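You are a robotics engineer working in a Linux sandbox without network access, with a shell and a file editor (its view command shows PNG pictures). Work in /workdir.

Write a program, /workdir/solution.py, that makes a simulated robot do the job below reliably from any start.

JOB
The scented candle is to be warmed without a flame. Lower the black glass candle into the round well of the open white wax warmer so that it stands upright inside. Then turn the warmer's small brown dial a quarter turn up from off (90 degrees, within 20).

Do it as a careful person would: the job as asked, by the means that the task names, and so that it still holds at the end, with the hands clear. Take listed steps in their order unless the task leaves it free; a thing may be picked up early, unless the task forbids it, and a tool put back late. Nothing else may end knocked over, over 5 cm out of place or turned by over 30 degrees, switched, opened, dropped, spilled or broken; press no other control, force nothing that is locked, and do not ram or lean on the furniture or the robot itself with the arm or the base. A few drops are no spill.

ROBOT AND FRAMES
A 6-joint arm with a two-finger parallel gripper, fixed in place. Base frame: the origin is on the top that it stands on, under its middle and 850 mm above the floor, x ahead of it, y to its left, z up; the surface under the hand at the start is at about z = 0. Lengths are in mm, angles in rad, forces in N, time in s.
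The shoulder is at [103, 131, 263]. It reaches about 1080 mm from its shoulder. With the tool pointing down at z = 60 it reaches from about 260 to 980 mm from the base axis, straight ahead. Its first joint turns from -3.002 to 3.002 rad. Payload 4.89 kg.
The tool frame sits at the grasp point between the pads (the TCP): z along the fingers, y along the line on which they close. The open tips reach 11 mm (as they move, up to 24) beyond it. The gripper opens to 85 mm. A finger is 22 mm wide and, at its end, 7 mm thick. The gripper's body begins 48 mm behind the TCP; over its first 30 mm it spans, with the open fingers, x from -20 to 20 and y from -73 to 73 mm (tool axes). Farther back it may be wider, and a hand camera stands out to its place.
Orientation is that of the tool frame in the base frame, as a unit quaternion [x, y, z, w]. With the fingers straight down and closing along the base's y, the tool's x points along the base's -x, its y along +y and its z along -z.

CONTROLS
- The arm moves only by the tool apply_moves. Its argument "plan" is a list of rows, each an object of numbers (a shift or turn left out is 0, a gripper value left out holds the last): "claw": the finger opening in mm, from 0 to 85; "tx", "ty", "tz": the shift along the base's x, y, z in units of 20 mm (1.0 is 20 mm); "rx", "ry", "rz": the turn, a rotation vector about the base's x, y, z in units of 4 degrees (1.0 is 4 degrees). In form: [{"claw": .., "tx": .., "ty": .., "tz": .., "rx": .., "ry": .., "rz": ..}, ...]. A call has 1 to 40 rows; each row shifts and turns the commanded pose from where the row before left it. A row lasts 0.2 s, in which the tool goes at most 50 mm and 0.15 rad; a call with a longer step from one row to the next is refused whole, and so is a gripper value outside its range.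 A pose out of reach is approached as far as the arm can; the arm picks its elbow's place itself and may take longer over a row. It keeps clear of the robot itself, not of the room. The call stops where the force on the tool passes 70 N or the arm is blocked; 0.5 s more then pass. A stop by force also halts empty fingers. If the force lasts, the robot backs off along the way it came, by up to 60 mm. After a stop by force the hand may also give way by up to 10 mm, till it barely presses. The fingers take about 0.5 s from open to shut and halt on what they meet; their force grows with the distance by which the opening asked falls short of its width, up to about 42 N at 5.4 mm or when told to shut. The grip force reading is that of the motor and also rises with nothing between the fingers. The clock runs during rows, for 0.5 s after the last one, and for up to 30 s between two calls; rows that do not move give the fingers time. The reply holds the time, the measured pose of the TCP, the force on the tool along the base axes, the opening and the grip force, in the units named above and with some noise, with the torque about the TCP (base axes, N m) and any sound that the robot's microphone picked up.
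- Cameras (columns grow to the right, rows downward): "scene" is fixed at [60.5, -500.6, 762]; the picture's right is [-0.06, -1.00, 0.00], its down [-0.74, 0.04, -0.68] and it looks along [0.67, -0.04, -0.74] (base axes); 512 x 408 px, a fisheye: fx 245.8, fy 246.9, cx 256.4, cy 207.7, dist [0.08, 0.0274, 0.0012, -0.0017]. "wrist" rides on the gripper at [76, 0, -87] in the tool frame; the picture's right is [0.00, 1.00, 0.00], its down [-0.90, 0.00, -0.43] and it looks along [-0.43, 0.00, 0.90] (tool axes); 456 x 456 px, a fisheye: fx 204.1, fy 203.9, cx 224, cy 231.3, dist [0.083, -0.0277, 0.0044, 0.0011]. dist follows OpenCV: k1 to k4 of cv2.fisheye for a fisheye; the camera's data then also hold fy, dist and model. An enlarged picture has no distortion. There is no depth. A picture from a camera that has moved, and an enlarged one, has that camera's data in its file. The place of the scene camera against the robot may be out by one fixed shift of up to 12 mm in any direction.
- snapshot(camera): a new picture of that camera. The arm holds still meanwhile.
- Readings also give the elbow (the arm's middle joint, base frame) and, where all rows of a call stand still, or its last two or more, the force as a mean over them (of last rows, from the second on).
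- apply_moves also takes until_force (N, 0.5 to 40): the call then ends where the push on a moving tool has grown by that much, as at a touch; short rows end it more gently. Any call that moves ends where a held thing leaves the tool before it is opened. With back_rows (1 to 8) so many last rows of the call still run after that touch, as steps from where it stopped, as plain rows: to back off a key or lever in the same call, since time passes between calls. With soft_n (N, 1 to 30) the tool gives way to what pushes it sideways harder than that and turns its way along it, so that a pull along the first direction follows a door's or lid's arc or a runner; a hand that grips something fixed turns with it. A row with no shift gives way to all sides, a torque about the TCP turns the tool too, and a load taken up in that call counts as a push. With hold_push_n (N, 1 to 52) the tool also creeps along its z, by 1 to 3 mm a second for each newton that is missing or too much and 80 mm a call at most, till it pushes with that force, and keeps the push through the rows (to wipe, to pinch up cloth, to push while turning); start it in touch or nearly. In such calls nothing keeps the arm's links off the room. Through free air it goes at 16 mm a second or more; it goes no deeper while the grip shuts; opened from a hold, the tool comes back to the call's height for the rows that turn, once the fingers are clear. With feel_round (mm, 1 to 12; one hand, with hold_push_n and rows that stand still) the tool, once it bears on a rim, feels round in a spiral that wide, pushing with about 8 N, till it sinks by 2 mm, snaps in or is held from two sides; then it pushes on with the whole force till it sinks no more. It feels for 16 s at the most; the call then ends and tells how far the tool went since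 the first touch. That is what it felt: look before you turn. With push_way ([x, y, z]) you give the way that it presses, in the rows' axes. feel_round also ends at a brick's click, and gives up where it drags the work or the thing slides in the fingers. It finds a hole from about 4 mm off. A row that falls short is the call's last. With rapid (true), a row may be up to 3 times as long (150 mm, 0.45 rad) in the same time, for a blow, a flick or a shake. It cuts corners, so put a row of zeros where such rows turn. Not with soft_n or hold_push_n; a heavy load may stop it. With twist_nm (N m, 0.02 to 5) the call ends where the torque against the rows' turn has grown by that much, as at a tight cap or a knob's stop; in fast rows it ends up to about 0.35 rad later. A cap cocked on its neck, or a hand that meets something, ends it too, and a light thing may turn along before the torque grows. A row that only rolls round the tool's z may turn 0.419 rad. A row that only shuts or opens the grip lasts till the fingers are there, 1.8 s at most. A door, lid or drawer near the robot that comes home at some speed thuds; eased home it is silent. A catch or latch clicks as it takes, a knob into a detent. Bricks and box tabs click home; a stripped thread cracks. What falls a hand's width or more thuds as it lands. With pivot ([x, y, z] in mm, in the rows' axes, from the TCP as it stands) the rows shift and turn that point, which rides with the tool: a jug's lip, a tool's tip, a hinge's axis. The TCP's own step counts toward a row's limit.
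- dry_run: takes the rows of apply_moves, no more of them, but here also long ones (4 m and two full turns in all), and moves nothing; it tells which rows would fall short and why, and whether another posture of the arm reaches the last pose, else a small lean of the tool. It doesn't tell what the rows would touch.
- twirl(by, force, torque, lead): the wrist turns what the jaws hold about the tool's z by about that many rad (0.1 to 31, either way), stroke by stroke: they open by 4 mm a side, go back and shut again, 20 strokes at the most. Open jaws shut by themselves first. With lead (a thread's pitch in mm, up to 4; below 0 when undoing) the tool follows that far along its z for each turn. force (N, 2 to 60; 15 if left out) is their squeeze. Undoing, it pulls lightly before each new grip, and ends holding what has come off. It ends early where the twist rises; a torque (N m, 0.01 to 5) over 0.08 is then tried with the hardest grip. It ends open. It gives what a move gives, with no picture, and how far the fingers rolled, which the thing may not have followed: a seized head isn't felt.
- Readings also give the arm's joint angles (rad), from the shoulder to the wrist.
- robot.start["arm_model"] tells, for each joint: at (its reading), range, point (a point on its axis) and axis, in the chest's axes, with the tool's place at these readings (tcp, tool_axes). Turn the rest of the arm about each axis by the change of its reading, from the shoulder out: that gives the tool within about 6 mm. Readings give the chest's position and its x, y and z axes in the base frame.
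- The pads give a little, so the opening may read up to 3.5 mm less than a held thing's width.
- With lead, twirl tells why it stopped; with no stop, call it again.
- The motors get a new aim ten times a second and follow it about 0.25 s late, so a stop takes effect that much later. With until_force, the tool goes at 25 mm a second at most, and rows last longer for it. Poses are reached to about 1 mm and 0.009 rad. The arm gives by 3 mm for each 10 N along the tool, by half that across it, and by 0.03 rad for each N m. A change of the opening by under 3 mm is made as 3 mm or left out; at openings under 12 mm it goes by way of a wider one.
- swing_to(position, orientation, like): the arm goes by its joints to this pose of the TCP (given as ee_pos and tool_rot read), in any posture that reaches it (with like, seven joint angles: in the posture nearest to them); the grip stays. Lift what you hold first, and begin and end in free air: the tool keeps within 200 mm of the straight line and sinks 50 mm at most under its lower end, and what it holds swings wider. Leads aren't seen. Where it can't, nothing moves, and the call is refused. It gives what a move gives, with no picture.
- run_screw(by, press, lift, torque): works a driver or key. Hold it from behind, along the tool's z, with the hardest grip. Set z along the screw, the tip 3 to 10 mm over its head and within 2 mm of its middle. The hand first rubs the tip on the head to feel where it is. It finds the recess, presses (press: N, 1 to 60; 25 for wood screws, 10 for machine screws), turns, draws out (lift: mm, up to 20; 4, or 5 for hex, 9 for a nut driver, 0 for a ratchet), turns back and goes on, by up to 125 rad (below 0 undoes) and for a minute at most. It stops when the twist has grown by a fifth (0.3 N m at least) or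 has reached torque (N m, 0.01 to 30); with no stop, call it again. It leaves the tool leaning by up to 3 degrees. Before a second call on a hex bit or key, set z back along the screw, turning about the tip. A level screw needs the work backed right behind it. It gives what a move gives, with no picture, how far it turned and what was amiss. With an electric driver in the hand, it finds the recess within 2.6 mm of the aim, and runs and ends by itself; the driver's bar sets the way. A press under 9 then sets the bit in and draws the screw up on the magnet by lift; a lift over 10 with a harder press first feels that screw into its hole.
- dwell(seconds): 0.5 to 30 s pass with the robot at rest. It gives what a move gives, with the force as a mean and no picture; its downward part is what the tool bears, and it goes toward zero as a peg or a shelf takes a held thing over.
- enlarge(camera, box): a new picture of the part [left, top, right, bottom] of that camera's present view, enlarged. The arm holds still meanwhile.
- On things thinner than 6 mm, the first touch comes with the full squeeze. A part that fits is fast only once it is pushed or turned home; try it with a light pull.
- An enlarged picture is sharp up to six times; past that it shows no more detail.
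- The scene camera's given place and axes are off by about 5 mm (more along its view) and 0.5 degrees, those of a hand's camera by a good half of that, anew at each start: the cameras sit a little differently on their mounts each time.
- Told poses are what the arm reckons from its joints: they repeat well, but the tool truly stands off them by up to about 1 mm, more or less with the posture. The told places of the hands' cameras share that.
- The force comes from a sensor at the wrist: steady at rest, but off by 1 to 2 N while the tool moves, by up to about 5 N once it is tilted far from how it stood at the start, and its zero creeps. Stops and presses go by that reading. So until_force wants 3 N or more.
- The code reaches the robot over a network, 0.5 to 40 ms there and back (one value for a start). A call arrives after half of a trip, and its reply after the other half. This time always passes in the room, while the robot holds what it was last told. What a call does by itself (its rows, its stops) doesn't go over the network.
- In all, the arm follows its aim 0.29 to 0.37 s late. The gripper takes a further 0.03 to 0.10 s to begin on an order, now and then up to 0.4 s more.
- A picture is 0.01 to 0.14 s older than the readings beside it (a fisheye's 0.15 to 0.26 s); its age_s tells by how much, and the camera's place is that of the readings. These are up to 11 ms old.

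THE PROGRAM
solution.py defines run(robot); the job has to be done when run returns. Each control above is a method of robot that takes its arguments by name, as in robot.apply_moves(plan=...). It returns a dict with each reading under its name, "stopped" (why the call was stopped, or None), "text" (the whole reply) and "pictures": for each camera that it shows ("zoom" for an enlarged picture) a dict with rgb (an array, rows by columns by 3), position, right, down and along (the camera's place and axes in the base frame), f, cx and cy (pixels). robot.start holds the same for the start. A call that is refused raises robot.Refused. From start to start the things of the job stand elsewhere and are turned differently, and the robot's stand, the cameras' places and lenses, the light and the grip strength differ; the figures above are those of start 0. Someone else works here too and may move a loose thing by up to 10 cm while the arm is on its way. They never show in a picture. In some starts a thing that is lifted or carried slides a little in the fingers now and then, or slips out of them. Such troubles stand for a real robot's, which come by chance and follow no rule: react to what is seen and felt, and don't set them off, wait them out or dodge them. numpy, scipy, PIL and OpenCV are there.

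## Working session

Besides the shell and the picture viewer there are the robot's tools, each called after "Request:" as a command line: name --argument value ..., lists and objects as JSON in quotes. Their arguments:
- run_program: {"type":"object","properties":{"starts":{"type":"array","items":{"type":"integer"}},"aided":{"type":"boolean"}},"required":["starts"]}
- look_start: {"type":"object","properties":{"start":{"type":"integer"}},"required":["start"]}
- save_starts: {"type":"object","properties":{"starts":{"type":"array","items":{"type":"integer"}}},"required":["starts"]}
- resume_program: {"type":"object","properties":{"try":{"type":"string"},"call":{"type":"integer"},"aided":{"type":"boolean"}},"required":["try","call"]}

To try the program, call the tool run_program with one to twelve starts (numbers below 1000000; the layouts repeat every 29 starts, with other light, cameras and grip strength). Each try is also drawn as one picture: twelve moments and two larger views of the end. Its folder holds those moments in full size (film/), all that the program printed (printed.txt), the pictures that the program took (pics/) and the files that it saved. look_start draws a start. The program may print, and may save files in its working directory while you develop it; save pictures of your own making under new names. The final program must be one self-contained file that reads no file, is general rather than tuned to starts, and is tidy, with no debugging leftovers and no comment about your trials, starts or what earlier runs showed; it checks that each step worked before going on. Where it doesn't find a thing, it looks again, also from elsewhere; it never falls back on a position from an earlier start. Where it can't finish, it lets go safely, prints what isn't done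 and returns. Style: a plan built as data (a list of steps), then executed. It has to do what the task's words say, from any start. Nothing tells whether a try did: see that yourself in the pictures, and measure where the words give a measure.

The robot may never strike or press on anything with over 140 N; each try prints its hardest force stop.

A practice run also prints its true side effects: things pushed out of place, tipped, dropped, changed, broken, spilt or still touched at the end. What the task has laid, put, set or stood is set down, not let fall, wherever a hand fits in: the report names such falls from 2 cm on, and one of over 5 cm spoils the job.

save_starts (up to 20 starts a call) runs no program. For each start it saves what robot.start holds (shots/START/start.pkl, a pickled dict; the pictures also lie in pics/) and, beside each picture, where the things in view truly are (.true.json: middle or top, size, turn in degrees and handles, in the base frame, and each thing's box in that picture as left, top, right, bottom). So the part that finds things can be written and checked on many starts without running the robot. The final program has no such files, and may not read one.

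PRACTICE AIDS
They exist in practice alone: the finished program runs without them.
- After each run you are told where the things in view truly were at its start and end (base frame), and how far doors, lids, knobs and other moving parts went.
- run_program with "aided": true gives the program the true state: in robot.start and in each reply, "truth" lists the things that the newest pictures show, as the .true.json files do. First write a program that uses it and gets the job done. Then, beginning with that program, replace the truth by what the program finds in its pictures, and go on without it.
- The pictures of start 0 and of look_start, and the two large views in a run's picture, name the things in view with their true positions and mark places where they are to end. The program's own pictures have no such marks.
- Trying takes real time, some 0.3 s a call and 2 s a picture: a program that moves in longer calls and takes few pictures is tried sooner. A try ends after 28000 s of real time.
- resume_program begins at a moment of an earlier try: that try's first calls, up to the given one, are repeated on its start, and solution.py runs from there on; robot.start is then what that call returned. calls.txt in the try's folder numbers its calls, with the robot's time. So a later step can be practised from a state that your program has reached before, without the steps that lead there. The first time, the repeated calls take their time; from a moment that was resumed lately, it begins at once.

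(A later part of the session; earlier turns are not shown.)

```bash
cd /workdir && cmp solution.py v6.py && echo same && wc -l solution.py && ls runs | tail -15 && cat solution.py
```

```text
same
641 solution.py
024_start136
025_start0
025_start123
025_start134
025_start142
026_start143
026_start144
026_start145
026_start146
026_start147
026_start148
026_start149
026_start150
026_start155
026_start165
"""Stand the scented candle in the wax warmer's well, then turn the dial a quarter turn up from off.

Everything is found with the wrist camera: a picture is laid out flat on the level plane in which
a feature lies (the candle's rim, the well's rim, the dial's pointer) and searched there for a
shape of known size. Lengths are in mm and angles in rad, in the base frame.
"""
from collections import Counter, namedtuple
from contextlib import suppress
from dataclasses import dataclass
from itertools import islice

import cv2
import numpy as np
from scipy.spatial.transform import Rotation

QUARTER_TURN = np.pi / 2

# The things. Places on the warmer are in its own frame: origin in the well, y toward the lid.
CANDLE_RADIUS = 36.0
CANDLE_HEIGHT = 78.0
WELL_RADIUS = 57.3
WELL_RIM_Z = 98.0
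WELL_FLOOR_Z = 60.0
WELL_PLAY = WELL_RADIUS - CANDLE_RADIUS
DIAL_PLACE = np.array([28.0, -103.0])
DISPLAY_PLACE = np.array([-32.0, -103.0])
PANEL_PLACES = np.array([(-50, -84), (-50, -121), (-25, -121), (0, -121), (0, -103), (0, -86), (50, -121), (50, -84)])
PANEL_Z = 44.0
DIAL_BODY_Z = 62.0
DIAL_TOP_Z = 72.0
RIDGE_WIDTH = 6.0
POINTER_RADIUS = 9.0
DIAL_TOLERANCE = np.radians(10)

# Heights of the TCP.
TRAVEL_Z = 265.0  # the fingers pass over the warmer's lid and the wrist under the shelf
HOVER_Z = 200.0
CANDLE_VIEW_Z = 100.0
VIEW_RISE = 170.0  # per rad of lean, so that the camera still sees the wax over the candle's rim
GRIP_Z = 57.0  # the whole pads on the glass, with their tips still above the rim of the well
DIAL_VIEW_Z = 135.0
DIAL_GRIP_Z = 94.0

# The hand. A stride is the length of one row of a move.
FULL_OPENING = 85.0
FINGER_PLAY = 11.0
MOST_SLIDE = 14.0
WRIST_RANGE = 2.95
LEANS = np.radians([0, 10, 17, 24, 31])
FREE_STRIDE = 35.0
CARRY_STRIDE = 18.0
FEEL_STRIDE = 4.0
TURN_STRIDE = 0.1
ROWS_PER_CALL = 40

# The search: places from which the bench is looked over, with the camera toward the wall.
LOOKOUTS = ((650, -255), (435, -270), (550, -465), (270, -180), (480, -85), (325, -385), (380, 60))
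LOOKOUT_HEADING = np.radians(225)
FAR_REACH = 350.0
NEAR_REACH = 130.0


class Trouble(Exception):
    """A step has not worked."""


def unit(angle):
    return np.array([np.cos(angle), np.sin(angle)])


def bearing(vector):
    return float(np.arctan2(vector[1], vector[0]))


def wrap(angle):
    return (angle + np.pi) % (2 * np.pi) - np.pi


def turned(vector, angle):
    c, s = np.cos(angle), np.sin(angle)
    return np.array([c * vector[0] - s * vector[1], s * vector[0] + c * vector[1]])


def distance(a, b):
    return float(np.hypot(a[0] - b[0], a[1] - b[1]))


class Warmer(namedtuple("Warmer", "well yaw")):
    """The middle of the warmer's well and the way its body is turned."""

    @property
    def front(self):
        return self.yaw - QUARTER_TURN

    @property
    def dial(self):
        return self.well + turned(DIAL_PLACE, self.yaw)

    @property
    def porch(self):
        """A place on the robot's side from which the well is seen and reached, clear of the lid."""
        return min((self.well + turned((side, -25.0), self.yaw) for side in (-155.0, 155.0)), key=np.linalg.norm)

    def pointer(self, setting):
        """The way the pointer shows with the dial turned up, clockwise, by this much from off."""
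        return self.yaw + QUARTER_TURN - setting


# ---------------------------------------------------------------- seeing

class View:
    """A picture with its camera; it gives log colours at points of the base frame."""

    def __init__(self, picture):
        self.camera = picture
        rgb = cv2.GaussianBlur(np.asarray(picture["rgb"], np.float32), (0, 0), 0.6)
        self.log_rgb = np.log(rgb + 6.0)

    def pixels(self, points):
        cam = self.camera
        rays = np.asarray(points, float) - cam["position"]
        x, y, z = (rays @ np.asarray(cam[axis]) for axis in ("right", "down", "along"))
        if cam.get("model") == "fisheye":
            off_axis = np.hypot(x, y) + 1e-9
            angle = np.minimum(np.arctan2(off_axis, z), 1.5)
            scale = angle * np.polyval([*cam["dist"][::-1], 1.0], angle ** 2) / off_axis
        else:
            scale = 1.0 / np.maximum(z, 1e-3)
        return cam["cx"] + cam["f"] * x * scale, cam["cy"] + cam.get("fy", cam["f"]) * y * scale

    def colours(self, points):
        """Log colours at a 2-D array of points; NaN where the picture doesn't show them."""
        u, v = self.pixels(points)
        height, width = self.log_rgb.shape[:2]
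        colours = cv2.remap(self.log_rgb, u.astype(np.float32), v.astype(np.float32), cv2.INTER_LINEAR)
        hidden = (u < 0) | (v < 0) | (u > width - 1) | (v > height - 1)
        if self.camera.get("model") == "fisheye":
            hidden |= np.hypot(u - self.camera["cx"], v - self.camera["cy"]) > 0.5 * width
        colours[hidden] = np.nan
        return colours


def grid(centre, reach, step):
    """The [x, y] of a square grid; rows run along y and columns along x."""
    count = int(round(reach / step))
    ticks = step * np.arange(-count, count + 1)
    return np.stack(np.meshgrid(centre[0] + ticks, centre[1] + ticks), axis=-1)


def at_height(places, z):
    return np.concatenate([places, np.full(places.shape[:-1] + (1,), float(z))], axis=-1)


def circle(radius, count):
    return radius * unit(np.arange(count) * 2 * np.pi / count).T


def shifted(plane, offsets, step):
    """A stack of copies of a map, each giving the value that lies at an offset from a cell."""
    size = plane.shape[1::-1]
    return np.stack([cv2.warpAffine(plane, np.float32([[1, 0, -dx / step], [0, 1, -dy / step]]), size,
                                    borderMode=cv2.BORDER_REPLICATE) for dx, dy in offsets])


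def evidence(contrast, full):
    """A contrast as a vote between 0 and 1; what is hidden gives none."""
    return np.clip(np.nan_to_num(contrast) / full, 0.0, 1.0)


def best_cell(scores):
    return np.unravel_index(np.argmax(scores), scores.shape)


def fit_rim(view, centre, z, radius):
    """The middle [x, y, z] of the level circle, dark inside and light outside, that fits best."""
    spokes = circle(1.0, 72)
    seen_radius = radius
    for step, cells in ((1.0, 7), (0.25, 4)):
        places = grid(centre, cells * step, step).reshape(-1, 1, 2)
        fits = []
        for size in seen_radius + step * np.arange(-4, 5):
            outside, inside = (view.colours(at_height(places + (size + gap) * spokes, z)).mean(axis=-1)
                               for gap in (1.0, -1.0))
            votes = np.sqrt(evidence(outside - inside, 4.0)).sum(axis=1)
            fits.append((votes.max(), size, places[votes.argmax(), 0]))
        _, seen_radius, centre = max(fits, key=lambda fit: fit[0])
    eye = np.asarray(view.camera["position"])
    return eye + (np.append(centre, z) - eye) * radius / seen_radius


def see_candle(view, around, reach, foot_z=0.0):
    """The place of an upright candle, known as a black ring round pale wax, or None."""
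    step, rim_z = 2.0, foot_z + CANDLE_HEIGHT
    places = grid(around, reach + CANDLE_RADIUS + 10, step)
    grey = view.colours(at_height(places, rim_z)).mean(axis=-1)
    rim = np.min([shifted(grey, circle(CANDLE_RADIUS - inset, 24), step) for inset in (0.0, 2.0, 4.0)], axis=0)
    wax = np.sort(shifted(grey, circle(11.0, 8), step), axis=0)[3]
    outside = shifted(grey, circle(CANDLE_RADIUS + 6, 24), step)
    scores = evidence(wax - rim, 0.8).mean(axis=0) ** 3 * evidence(outside - rim, 0.8).mean(axis=0)
    scores[np.linalg.norm(places - around, axis=-1) > reach] = 0.0
    cell = best_cell(scores)
    if scores[cell] < 0.42:
        return None
    return fit_rim(view, places[cell], rim_z, CANDLE_RADIUS)[:2]


def see_slide(before, after, candle):
    """How far the candle has slid down in the fingers during a straight lift between two views."""
    top = at_height(np.stack([candle + circle(radius, 48) for radius in np.arange(4, CANDLE_RADIUS, 2)]), CANDLE_HEIGHT)
    lift = np.subtract(after.camera["position"], before.camera["position"])
    pattern = before.colours(top).ravel()
    likeness = [np.corrcoef(pattern, after.colours(top + lift - (0, 0, slide)).ravel())[0, 1] for slide in range(40)]
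    return int(np.argmax(likeness))


def panel_yaw(view, well):
    """Which way round a well the beige panel lies, with its brown dial and dark display; and how surely."""
    yaws = np.radians(np.arange(360))

    def colours(places, z):
        around = np.stack([turned(place, yaws).T for place in places], axis=1)
        return view.colours(at_height(well[:2] + around, z + well[2] - WELL_RIM_Z))

    panel = colours(PANEL_PLACES, PANEL_Z)
    dial = colours(DIAL_PLACE + circle(8.0, 12), DIAL_BODY_Z)
    display = colours(DISPLAY_PLACE + grid((0, 0), 1, 0.5).reshape(-1, 2) * (17, 7), PANEL_Z)
    rim = np.nan_to_num(colours([(WELL_RADIUS + 4, 0)], WELL_RIM_Z))[:, 0]
    white = rim[rim.sum(axis=1) >= np.median(rim.sum(axis=1))].mean(axis=0)
    plain = np.sort(panel, axis=1)[:, [len(PANEL_PLACES) // 2]]
    cues = (evidence((panel - white) @ (1, 0, -1), 0.08),
            evidence((plain - dial) @ (0, 1, 0), 0.6) * evidence((dial - plain) @ (1, -1, 0), 0.2),
            evidence((plain - display) @ (0, 0, 1), 0.4))
    scores = np.prod([cue.mean(axis=1) for cue in cues], axis=0)
    near_best = np.abs(wrap(yaws - yaws[scores.argmax()])) < 0.2
    return bearing(unit(yaws) @ (near_best * scores ** 2)), scores.max()


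def see_warmer(view, around, reach):
    """The warmer, known by its dark well in a white rim with the panel beside it, or None."""
    step = 2.0
    places = grid(around, reach + WELL_RADIUS + 6, step)
    grey = view.colours(at_height(places, WELL_RIM_Z)).mean(axis=-1)
    outside, inside = (shifted(grey, circle(WELL_RADIUS + gap, 32), step) for gap in (3.5, -3.5))
    scores = evidence(outside - inside, 0.5).mean(axis=0)
    scores[np.linalg.norm(places - around, axis=-1) > reach] = 0.0
    for _ in range(4):
        cell = best_cell(scores)
        well = fit_rim(view, places[cell], WELL_RIM_Z, WELL_RADIUS)
        yaw, certainty = panel_yaw(view, well)
        if scores[cell] > 0.45 and scores[cell] * certainty > 0.3:
            return Warmer(well[:2], yaw)
        scores[np.linalg.norm(places - places[cell], axis=-1) < 40] = 0.0
    return None


def see_dial(view, warmer):
    """The dial's axis and how far it is turned up, from its thin red pointer, or None."""
    step = 0.25
    places = grid(warmer.dial, 30.0, step)
    red, green, blue = np.moveaxis(view.colours(at_height(places, DIAL_TOP_Z)), -1, 0)
    redness = np.nan_to_num(red + blue - 2 * green)
    patch = grid((0.0, 0.0), 6.0, step)
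    best_score, best = 0.4, None
    for setting in np.radians(np.arange(-30, 140, 2)):
        way = unit(warmer.pointer(setting))
        along, across = np.abs(patch @ way), np.abs(patch @ turned(way, QUARTER_TURN))
        length = np.clip((4.3 - along) / step, 0, 1)
        bar = length * np.clip((1.1 - across) / step, 0, 1)
        flanks = length * np.clip((0.9 - np.abs(across - 2.1)) / step, 0, 1)
        scores = cv2.filter2D(redness, -1, (bar / bar.sum() - flanks / flanks.sum()).astype(np.float32))
        axes = places - POINTER_RADIUS * way
        scores[np.linalg.norm(axes - warmer.dial, axis=-1) > 15.0] = 0.0
        cell = best_cell(scores)
        if scores[cell] > best_score:
            best_score, best = scores[cell], (axes[cell], setting)
    return best


def open_side(view, candle):
    """A vector from the candle away from the things near it, the longer the more crowded it stands."""
    step = 2.0
    places = grid(candle, 150.0, step)
    colours = cv2.GaussianBlur(view.colours(at_height(places, 0.0)), (0, 0), 0.7)
    edges = np.hypot(*np.gradient(colours, axis=(0, 1))).max(axis=-1)
    offsets = places - candle
    span = np.linalg.norm(offsets, axis=-1)
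    clutter = evidence(edges - 0.06, 0.08) * ((span > 65) & (span < 150))
    return -np.tensordot(clutter / np.maximum(span, 1) ** 2, offsets, 2)


# ---------------------------------------------------------------- moving

class Arm:
    """The robot with its fingers pointing down.

    Its heading is the tool's x, the side with the camera; a lean tips the wrist over to that side.
    """

    def __init__(self, robot):
        self.robot = robot
        self.reading = robot.start
        self.lean = 0.0
        self.shoulder_axis = np.add(robot.start["chest position"], robot.start["arm_model"]["point"][0])[:2]

    @property
    def position(self):
        return np.array(self.reading["ee_pos"], float)

    @property
    def rotation(self):
        return Rotation.from_quat(self.reading["tool_rot"])

    @property
    def heading(self):
        return bearing(self.rotation.apply([1.0, 0.0, 0.0]))

    @property
    def opening(self):
        return self.reading["gripper_width"]

    @property
    def holds_candle(self):
        return abs(self.opening - 2 * CANDLE_RADIUS) < 6.0

    def call(self, control, **arguments):
        try:
            return getattr(self.robot, control)(**arguments)
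        except self.robot.Refused as refusal:
            raise Trouble(f"{control} was refused: {refusal}") from refusal

    def follow(self, rows, **guard):
        """Run rows; return why they were stopped, or None."""
        for first in range(0, len(rows), ROWS_PER_CALL):
            self.reading = self.call("apply_moves", plan=rows[first:first + ROWS_PER_CALL], **guard)
            if self.reading["stopped"]:
                return self.reading["stopped"]
        return None

    def rows_to(self, goal, turn, stride):
        """Rows that ease along a straight line to a goal, turning on the way, and then let the arm settle."""
        rows, rotation = [], self.rotation
        _, lean, heading = rotation.as_euler("xyz")
        shift, tip = goal - self.position, self.lean - lean
        count = int(np.ceil(max(np.linalg.norm(shift) / stride, np.hypot(turn, tip) / TURN_STRIDE))) + 2
        pace = np.array([min(row + 1, count - row, 3) for row in range(count)] + [0, 0])
        for share in pace / pace.sum():
            lean, heading = lean + share * tip, heading + share * turn
            aim = Rotation.from_euler("xyz", (np.pi, lean, heading))
            steps = (*share * shift / 20.0, *np.degrees((aim * rotation.inv()).as_rotvec()) / 4.0)
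            rows.append(dict(zip(("tx", "ty", "tz", "rx", "ry", "rz"), map(float, steps))))
            rotation = aim
        return rows

    def turn_toward(self, heading, goal):
        """The turn that comes nearest to a heading at a goal within the range of the wrist."""
        shoulder, *_, wrist = self.reading["joint angles"]
        sideways = (self.position[:2] - self.shoulder_axis) @ unit(shoulder + QUARTER_TURN)
        reach = goal[:2] - self.shoulder_axis
        wrist += wrap(bearing(reach) - np.arcsin(min(sideways / np.linalg.norm(reach), 1.0)) - shoulder)
        return wrist - np.clip(wrap(wrist + self.heading - heading), -WRIST_RANGE, WRIST_RANGE)

    def reaches(self, goal):
        """Whether the arm would get to a goal without meeting the robot's own body."""
        return not self.call("dry_run", plan=self.rows_to(goal, 0.0, FREE_STRIDE)).get("would fall short")

    def move(self, place=None, z=None, heading=None, lean=None):
        """Move through free air; what isn't given stays as it is."""
        self.lean = self.lean if lean is None else lean
        here, laden = self.position, self.holds_candle
        goal = np.append(here[:2] if place is None else place, here[2] if z is None else z)
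        turn = 0.0 if heading is None else self.turn_toward(heading, goal)
        stop = self.follow(self.rows_to(goal, turn, CARRY_STRIDE if laden else FREE_STRIDE))
        if laden and not self.holds_candle:
            raise Trouble("the candle has slipped out of the fingers")
        if stop or np.linalg.norm(self.position - goal) > 8.0:
            raise Trouble(stop or "the hand has not reached its place")

    def feel_down(self, z, force=5.0):
        """Go down slowly to a height; return whether something stopped the hand before it."""
        rows = self.rows_to(np.append(self.position[:2], z), 0.0, FEEL_STRIDE)
        return self.follow(rows, until_force=force) is not None

    def grip(self, opening):
        self.follow([{"claw": float(opening)}])

    def look(self):
        return View(self.call("snapshot", camera="wrist")["pictures"]["wrist"])

    def look_closely(self, point):
        view, half = self.look(), 46
        height, width = view.log_rgb.shape[:2]
        u, v = np.clip(view.pixels(point), half, (width - half, height - half)).astype(int).tolist()
        box = [u - half, v - half, u + half, v + half]
        return View(self.call("enlarge", camera="wrist", box=box)["pictures"]["zoom"])


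# ---------------------------------------------------------------- the steps

@dataclass
class Job:
    """The arm and what has been found out so far."""
    arm: Arm
    warmer: Warmer = None
    candle: np.ndarray = None
    grip_heading: float = 0.0
    blocked_grips: int = 0
    dial: np.ndarray = None
    setting: float = 0.0


def sightings(arm, see):
    """What `see` finds from where the hand is, and then from one lookout after another."""
    for place, heading in [(arm.position[:2], None)] + [(lookout, LOOKOUT_HEADING) for lookout in LOOKOUTS]:
        arm.move(place, TRAVEL_Z, heading, lean=0.0)
        found = see(arm.look(), place, FAR_REACH)
        if found is not None:
            yield found


def find_warmer(job):
    arm = job.arm
    for guess in sightings(arm, see_warmer):
        arm.move(guess.porch, heading=guess.front)
        warmer = see_warmer(arm.look(), guess.well, NEAR_REACH)
        if warmer is not None:
            job.warmer = warmer
            return
    raise Trouble("the warmer was not seen from any lookout")


def find_candle(job):
    """Find the candle and choose a heading that keeps the fingers and the camera off its neighbours."""
    arm = job.arm
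    for guess in sightings(arm, see_candle):
        arm.move(guess, heading=LOOKOUT_HEADING)
        view = arm.look()
        candle = see_candle(view, guess, NEAR_REACH)
        if candle is not None:
            side = open_side(view, candle) + 4.0 * unit(bearing(candle - job.warmer.well))
            job.candle = candle
            job.grip_heading = bearing(side) + (0.0, -0.7, 0.7)[job.blocked_grips % 3]
            return
    raise Trouble("the candle was not seen standing on the bench from any lookout")


def poise_over_candle(job):
    """Take up a pose from which the arm gets down to the candle: near its base, the wrist has to lean outward."""
    arm = job.arm
    outward = bearing(job.candle - arm.shoulder_axis)
    for heading, lean in [(job.grip_heading, 0.0)] + [(outward, lean) for lean in LEANS]:
        arm.move(job.candle, heading=heading, lean=lean)
        if arm.reaches(np.append(job.candle - 8.0 * unit(outward), GRIP_Z - 12.0)):
            job.grip_heading = arm.heading
            return
    raise Trouble("the candle stands too close to the robot")


def reach_down(job, z):
    if job.arm.feel_down(z) or job.arm.position[2] > z + 4.0:
        job.blocked_grips += 1
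        raise Trouble("the hand is held up on its way down")


def grip_candle(job):
    arm = job.arm
    arm.move(z=HOVER_Z)
    reach_down(job, CANDLE_VIEW_Z + VIEW_RISE * arm.lean)
    for leeway in (12.0, 3.0):
        candle = see_candle(arm.look(), job.candle, NEAR_REACH)
        if candle is None or distance(candle, job.candle) > leeway:
            raise Trouble("the candle is no longer where it was seen")
        job.candle = candle
        arm.move(candle)
    reach_down(job, GRIP_Z)
    arm.grip(0.0)
    if not arm.holds_candle:
        raise Trouble("the fingers have not closed on the candle")


def lift_candle(job):
    arm = job.arm
    gripped = arm.look()
    arm.move(z=TRAVEL_Z)
    if see_slide(gripped, arm.look(), job.candle) > MOST_SLIDE:
        raise Trouble("the candle has slid toward the fingertips")


def carry_candle(job):
    """Carry the candle to the warmer, which is found anew from beside it and then from above."""
    arm, known = job.arm, job.warmer
    for place in (known.porch, known.porch + 0.3 * (known.porch - known.well)):
        arm.move(place, heading=known.front)
        warmer = see_warmer(arm.look(), known.well, NEAR_REACH)
        if warmer is not None:
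            break
    else:
        raise Trouble("the warmer is no longer where it was seen")
    if distance(warmer.well, known.well) > 15.0:
        arm.move(warmer.porch, heading=warmer.front)
    arm.move(warmer.well, heading=warmer.front)
    arm.move(z=HOVER_Z)
    job.warmer = see_warmer(arm.look(), warmer.well, NEAR_REACH) or warmer
    if distance(job.warmer.well, warmer.well) > 20.0:
        raise Trouble("the warmer has moved")
    arm.move(job.warmer.well)


def lower_until_borne(arm, floor_z):
    """Lower the candle until it is stopped twice at one height: a slide in the fingers feels like a touch."""
    while arm.holds_candle:
        before = arm.position[2]
        if not arm.feel_down(floor_z + GRIP_Z - 12.0):
            return False
        if before - arm.position[2] < 3.0:
            return arm.holds_candle
    return False


def stand_candle(job):
    arm = job.arm
    if not lower_until_borne(arm, WELL_FLOOR_Z) or arm.position[2] > WELL_RIM_Z + GRIP_Z - 5.0:
        raise Trouble("the candle has not come down on the floor of the well")
    arm.grip(FULL_OPENING)
    arm.move(z=HOVER_Z, lean=0.0)


def check_candle(job):
    """Look into the well; unless the hand is still over it, the warmer is found anew first."""
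    arm = job.arm
    if np.linalg.norm(arm.position - (*job.warmer.well, HOVER_Z)) > 20.0:
        find_warmer(job)
        arm.move(job.warmer.well)
        arm.move(z=HOVER_Z)
    if see_candle(arm.look(), job.warmer.well, WELL_PLAY + 6.0, WELL_FLOOR_Z) is None:
        raise Trouble("no upright candle is seen there")


def dial_sightings(job):
    """(Heading, axis, setting) from one heading after another, since glare can wash the pointer out."""
    arm, warmer = job.arm, job.warmer
    for turn in (QUARTER_TURN, 0.0, QUARTER_TURN / 2):
        arm.move(heading=warmer.front - turn)
        found = see_dial(arm.look_closely([*warmer.dial, DIAL_TOP_Z]), warmer)
        if found is not None:
            yield (arm.heading, *found)


def find_dial(job):
    """Fit the dial's axis to two sightings: the camera's own small error turns with the hand and drops out."""
    arm, warmer = job.arm, job.warmer
    arm.move(warmer.dial)
    arm.grip(RIDGE_WIDTH + FINGER_PLAY)
    arm.move(z=DIAL_VIEW_Z, heading=warmer.front - QUARTER_TURN)
    seen = list(islice(dial_sightings(job), 2))
    if not seen:
        raise Trouble("the dial's pointer is not seen")
    headings, axes, settings = zip(*seen)
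    terms = [(1.0, np.exp(1j * heading)) for heading in headings] + [(0.0, 0.15)]
    axis, _ = np.linalg.lstsq(np.array(terms), [complex(*place) for place in axes] + [0.0], rcond=None)[0]
    job.dial, job.setting = np.array([axis.real, axis.imag]), settings[-1]


def turn_dial(job):
    arm, warmer = job.arm, job.warmer
    arm.move(job.dial, heading=warmer.pointer(job.setting) + np.pi)
    if not arm.feel_down(DIAL_GRIP_Z - 8.0, force=3.5) or arm.position[2] > DIAL_GRIP_Z + 6.0:
        raise Trouble("the fingers have not come down on the dial")
    arm.grip(0.0)
    if abs(arm.opening - RIDGE_WIDTH) > 2.5:
        raise Trouble("the fingers have not closed on the dial's ridge")
    arm.move(heading=warmer.pointer(QUARTER_TURN) + np.pi)
    arm.grip(RIDGE_WIDTH + FINGER_PLAY)
    arm.move(z=DIAL_VIEW_Z)


def check_dial(job):
    for _, _, setting in dial_sightings(job):
        if abs(setting - QUARTER_TURN) < DIAL_TOLERANCE:
            job.setting = setting
            return
    raise Trouble("the pointer is not seen there")


def withdraw(job):
    job.arm.move(z=TRAVEL_Z)
    job.arm.grip(FULL_OPENING)


def let_go(job):
    """Put the candle back if it is still in the hand, free the fingers and rise."""
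    arm = job.arm
    with suppress(Trouble):
        if arm.holds_candle and distance(arm.position, job.candle) > 20.0:
            arm.move(z=TRAVEL_Z)
            arm.move(job.warmer.porch)
            arm.move(job.candle, heading=job.grip_heading)
    with suppress(Trouble):
        lower_until_borne(arm, 0.0)
        arm.grip(min(arm.opening + FINGER_PLAY, FULL_OPENING))
        withdraw(job)


# ---------------------------------------------------------------- the plan

Step = namedtuple("Step", "aim action tries retry_from")

PLAN = [
    Step("find the warmer", find_warmer, 2, find_warmer),
    Step("find the candle", find_candle, 3, check_candle),
    Step("bring the hand over the candle", poise_over_candle, 3, find_candle),
    Step("grip the candle", grip_candle, 7, find_candle),
    Step("lift the candle", lift_candle, 10, find_candle),
    Step("carry the candle over the well", carry_candle, 4, check_candle),
    Step("stand the candle in the well", stand_candle, 4, check_candle),
    Step("see the candle in the well", check_candle, 8, find_candle),
    Step("find the dial", find_dial, 3, check_candle),
    Step("turn the dial a quarter turn up", turn_dial, 4, check_candle),
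    Step("see the dial at a quarter turn", check_dial, 4, check_candle),
    Step("take the hand clear", withdraw, 2, withdraw),
]


def run(robot):
    job = Job(Arm(robot))
    actions = [step.action for step in PLAN]
    failures = Counter()
    index = 0
    while index < len(PLAN):
        step = PLAN[index]
        try:
            step.action(job)
            index += 1
        except Trouble as trouble:
            print(f"Could not {step.aim}: {trouble}.")
            let_go(job)
            failures[step] += 1
            if failures[step] == step.tries:
                print("Not done: " + "; ".join(left.aim for left in PLAN[index:]) + ".")
                return
            index = actions.index(step.retry_from)
    print(f"Done: the candle stands in the well and the dial is seen at {np.degrees(job.setting):.0f} degrees.")
```

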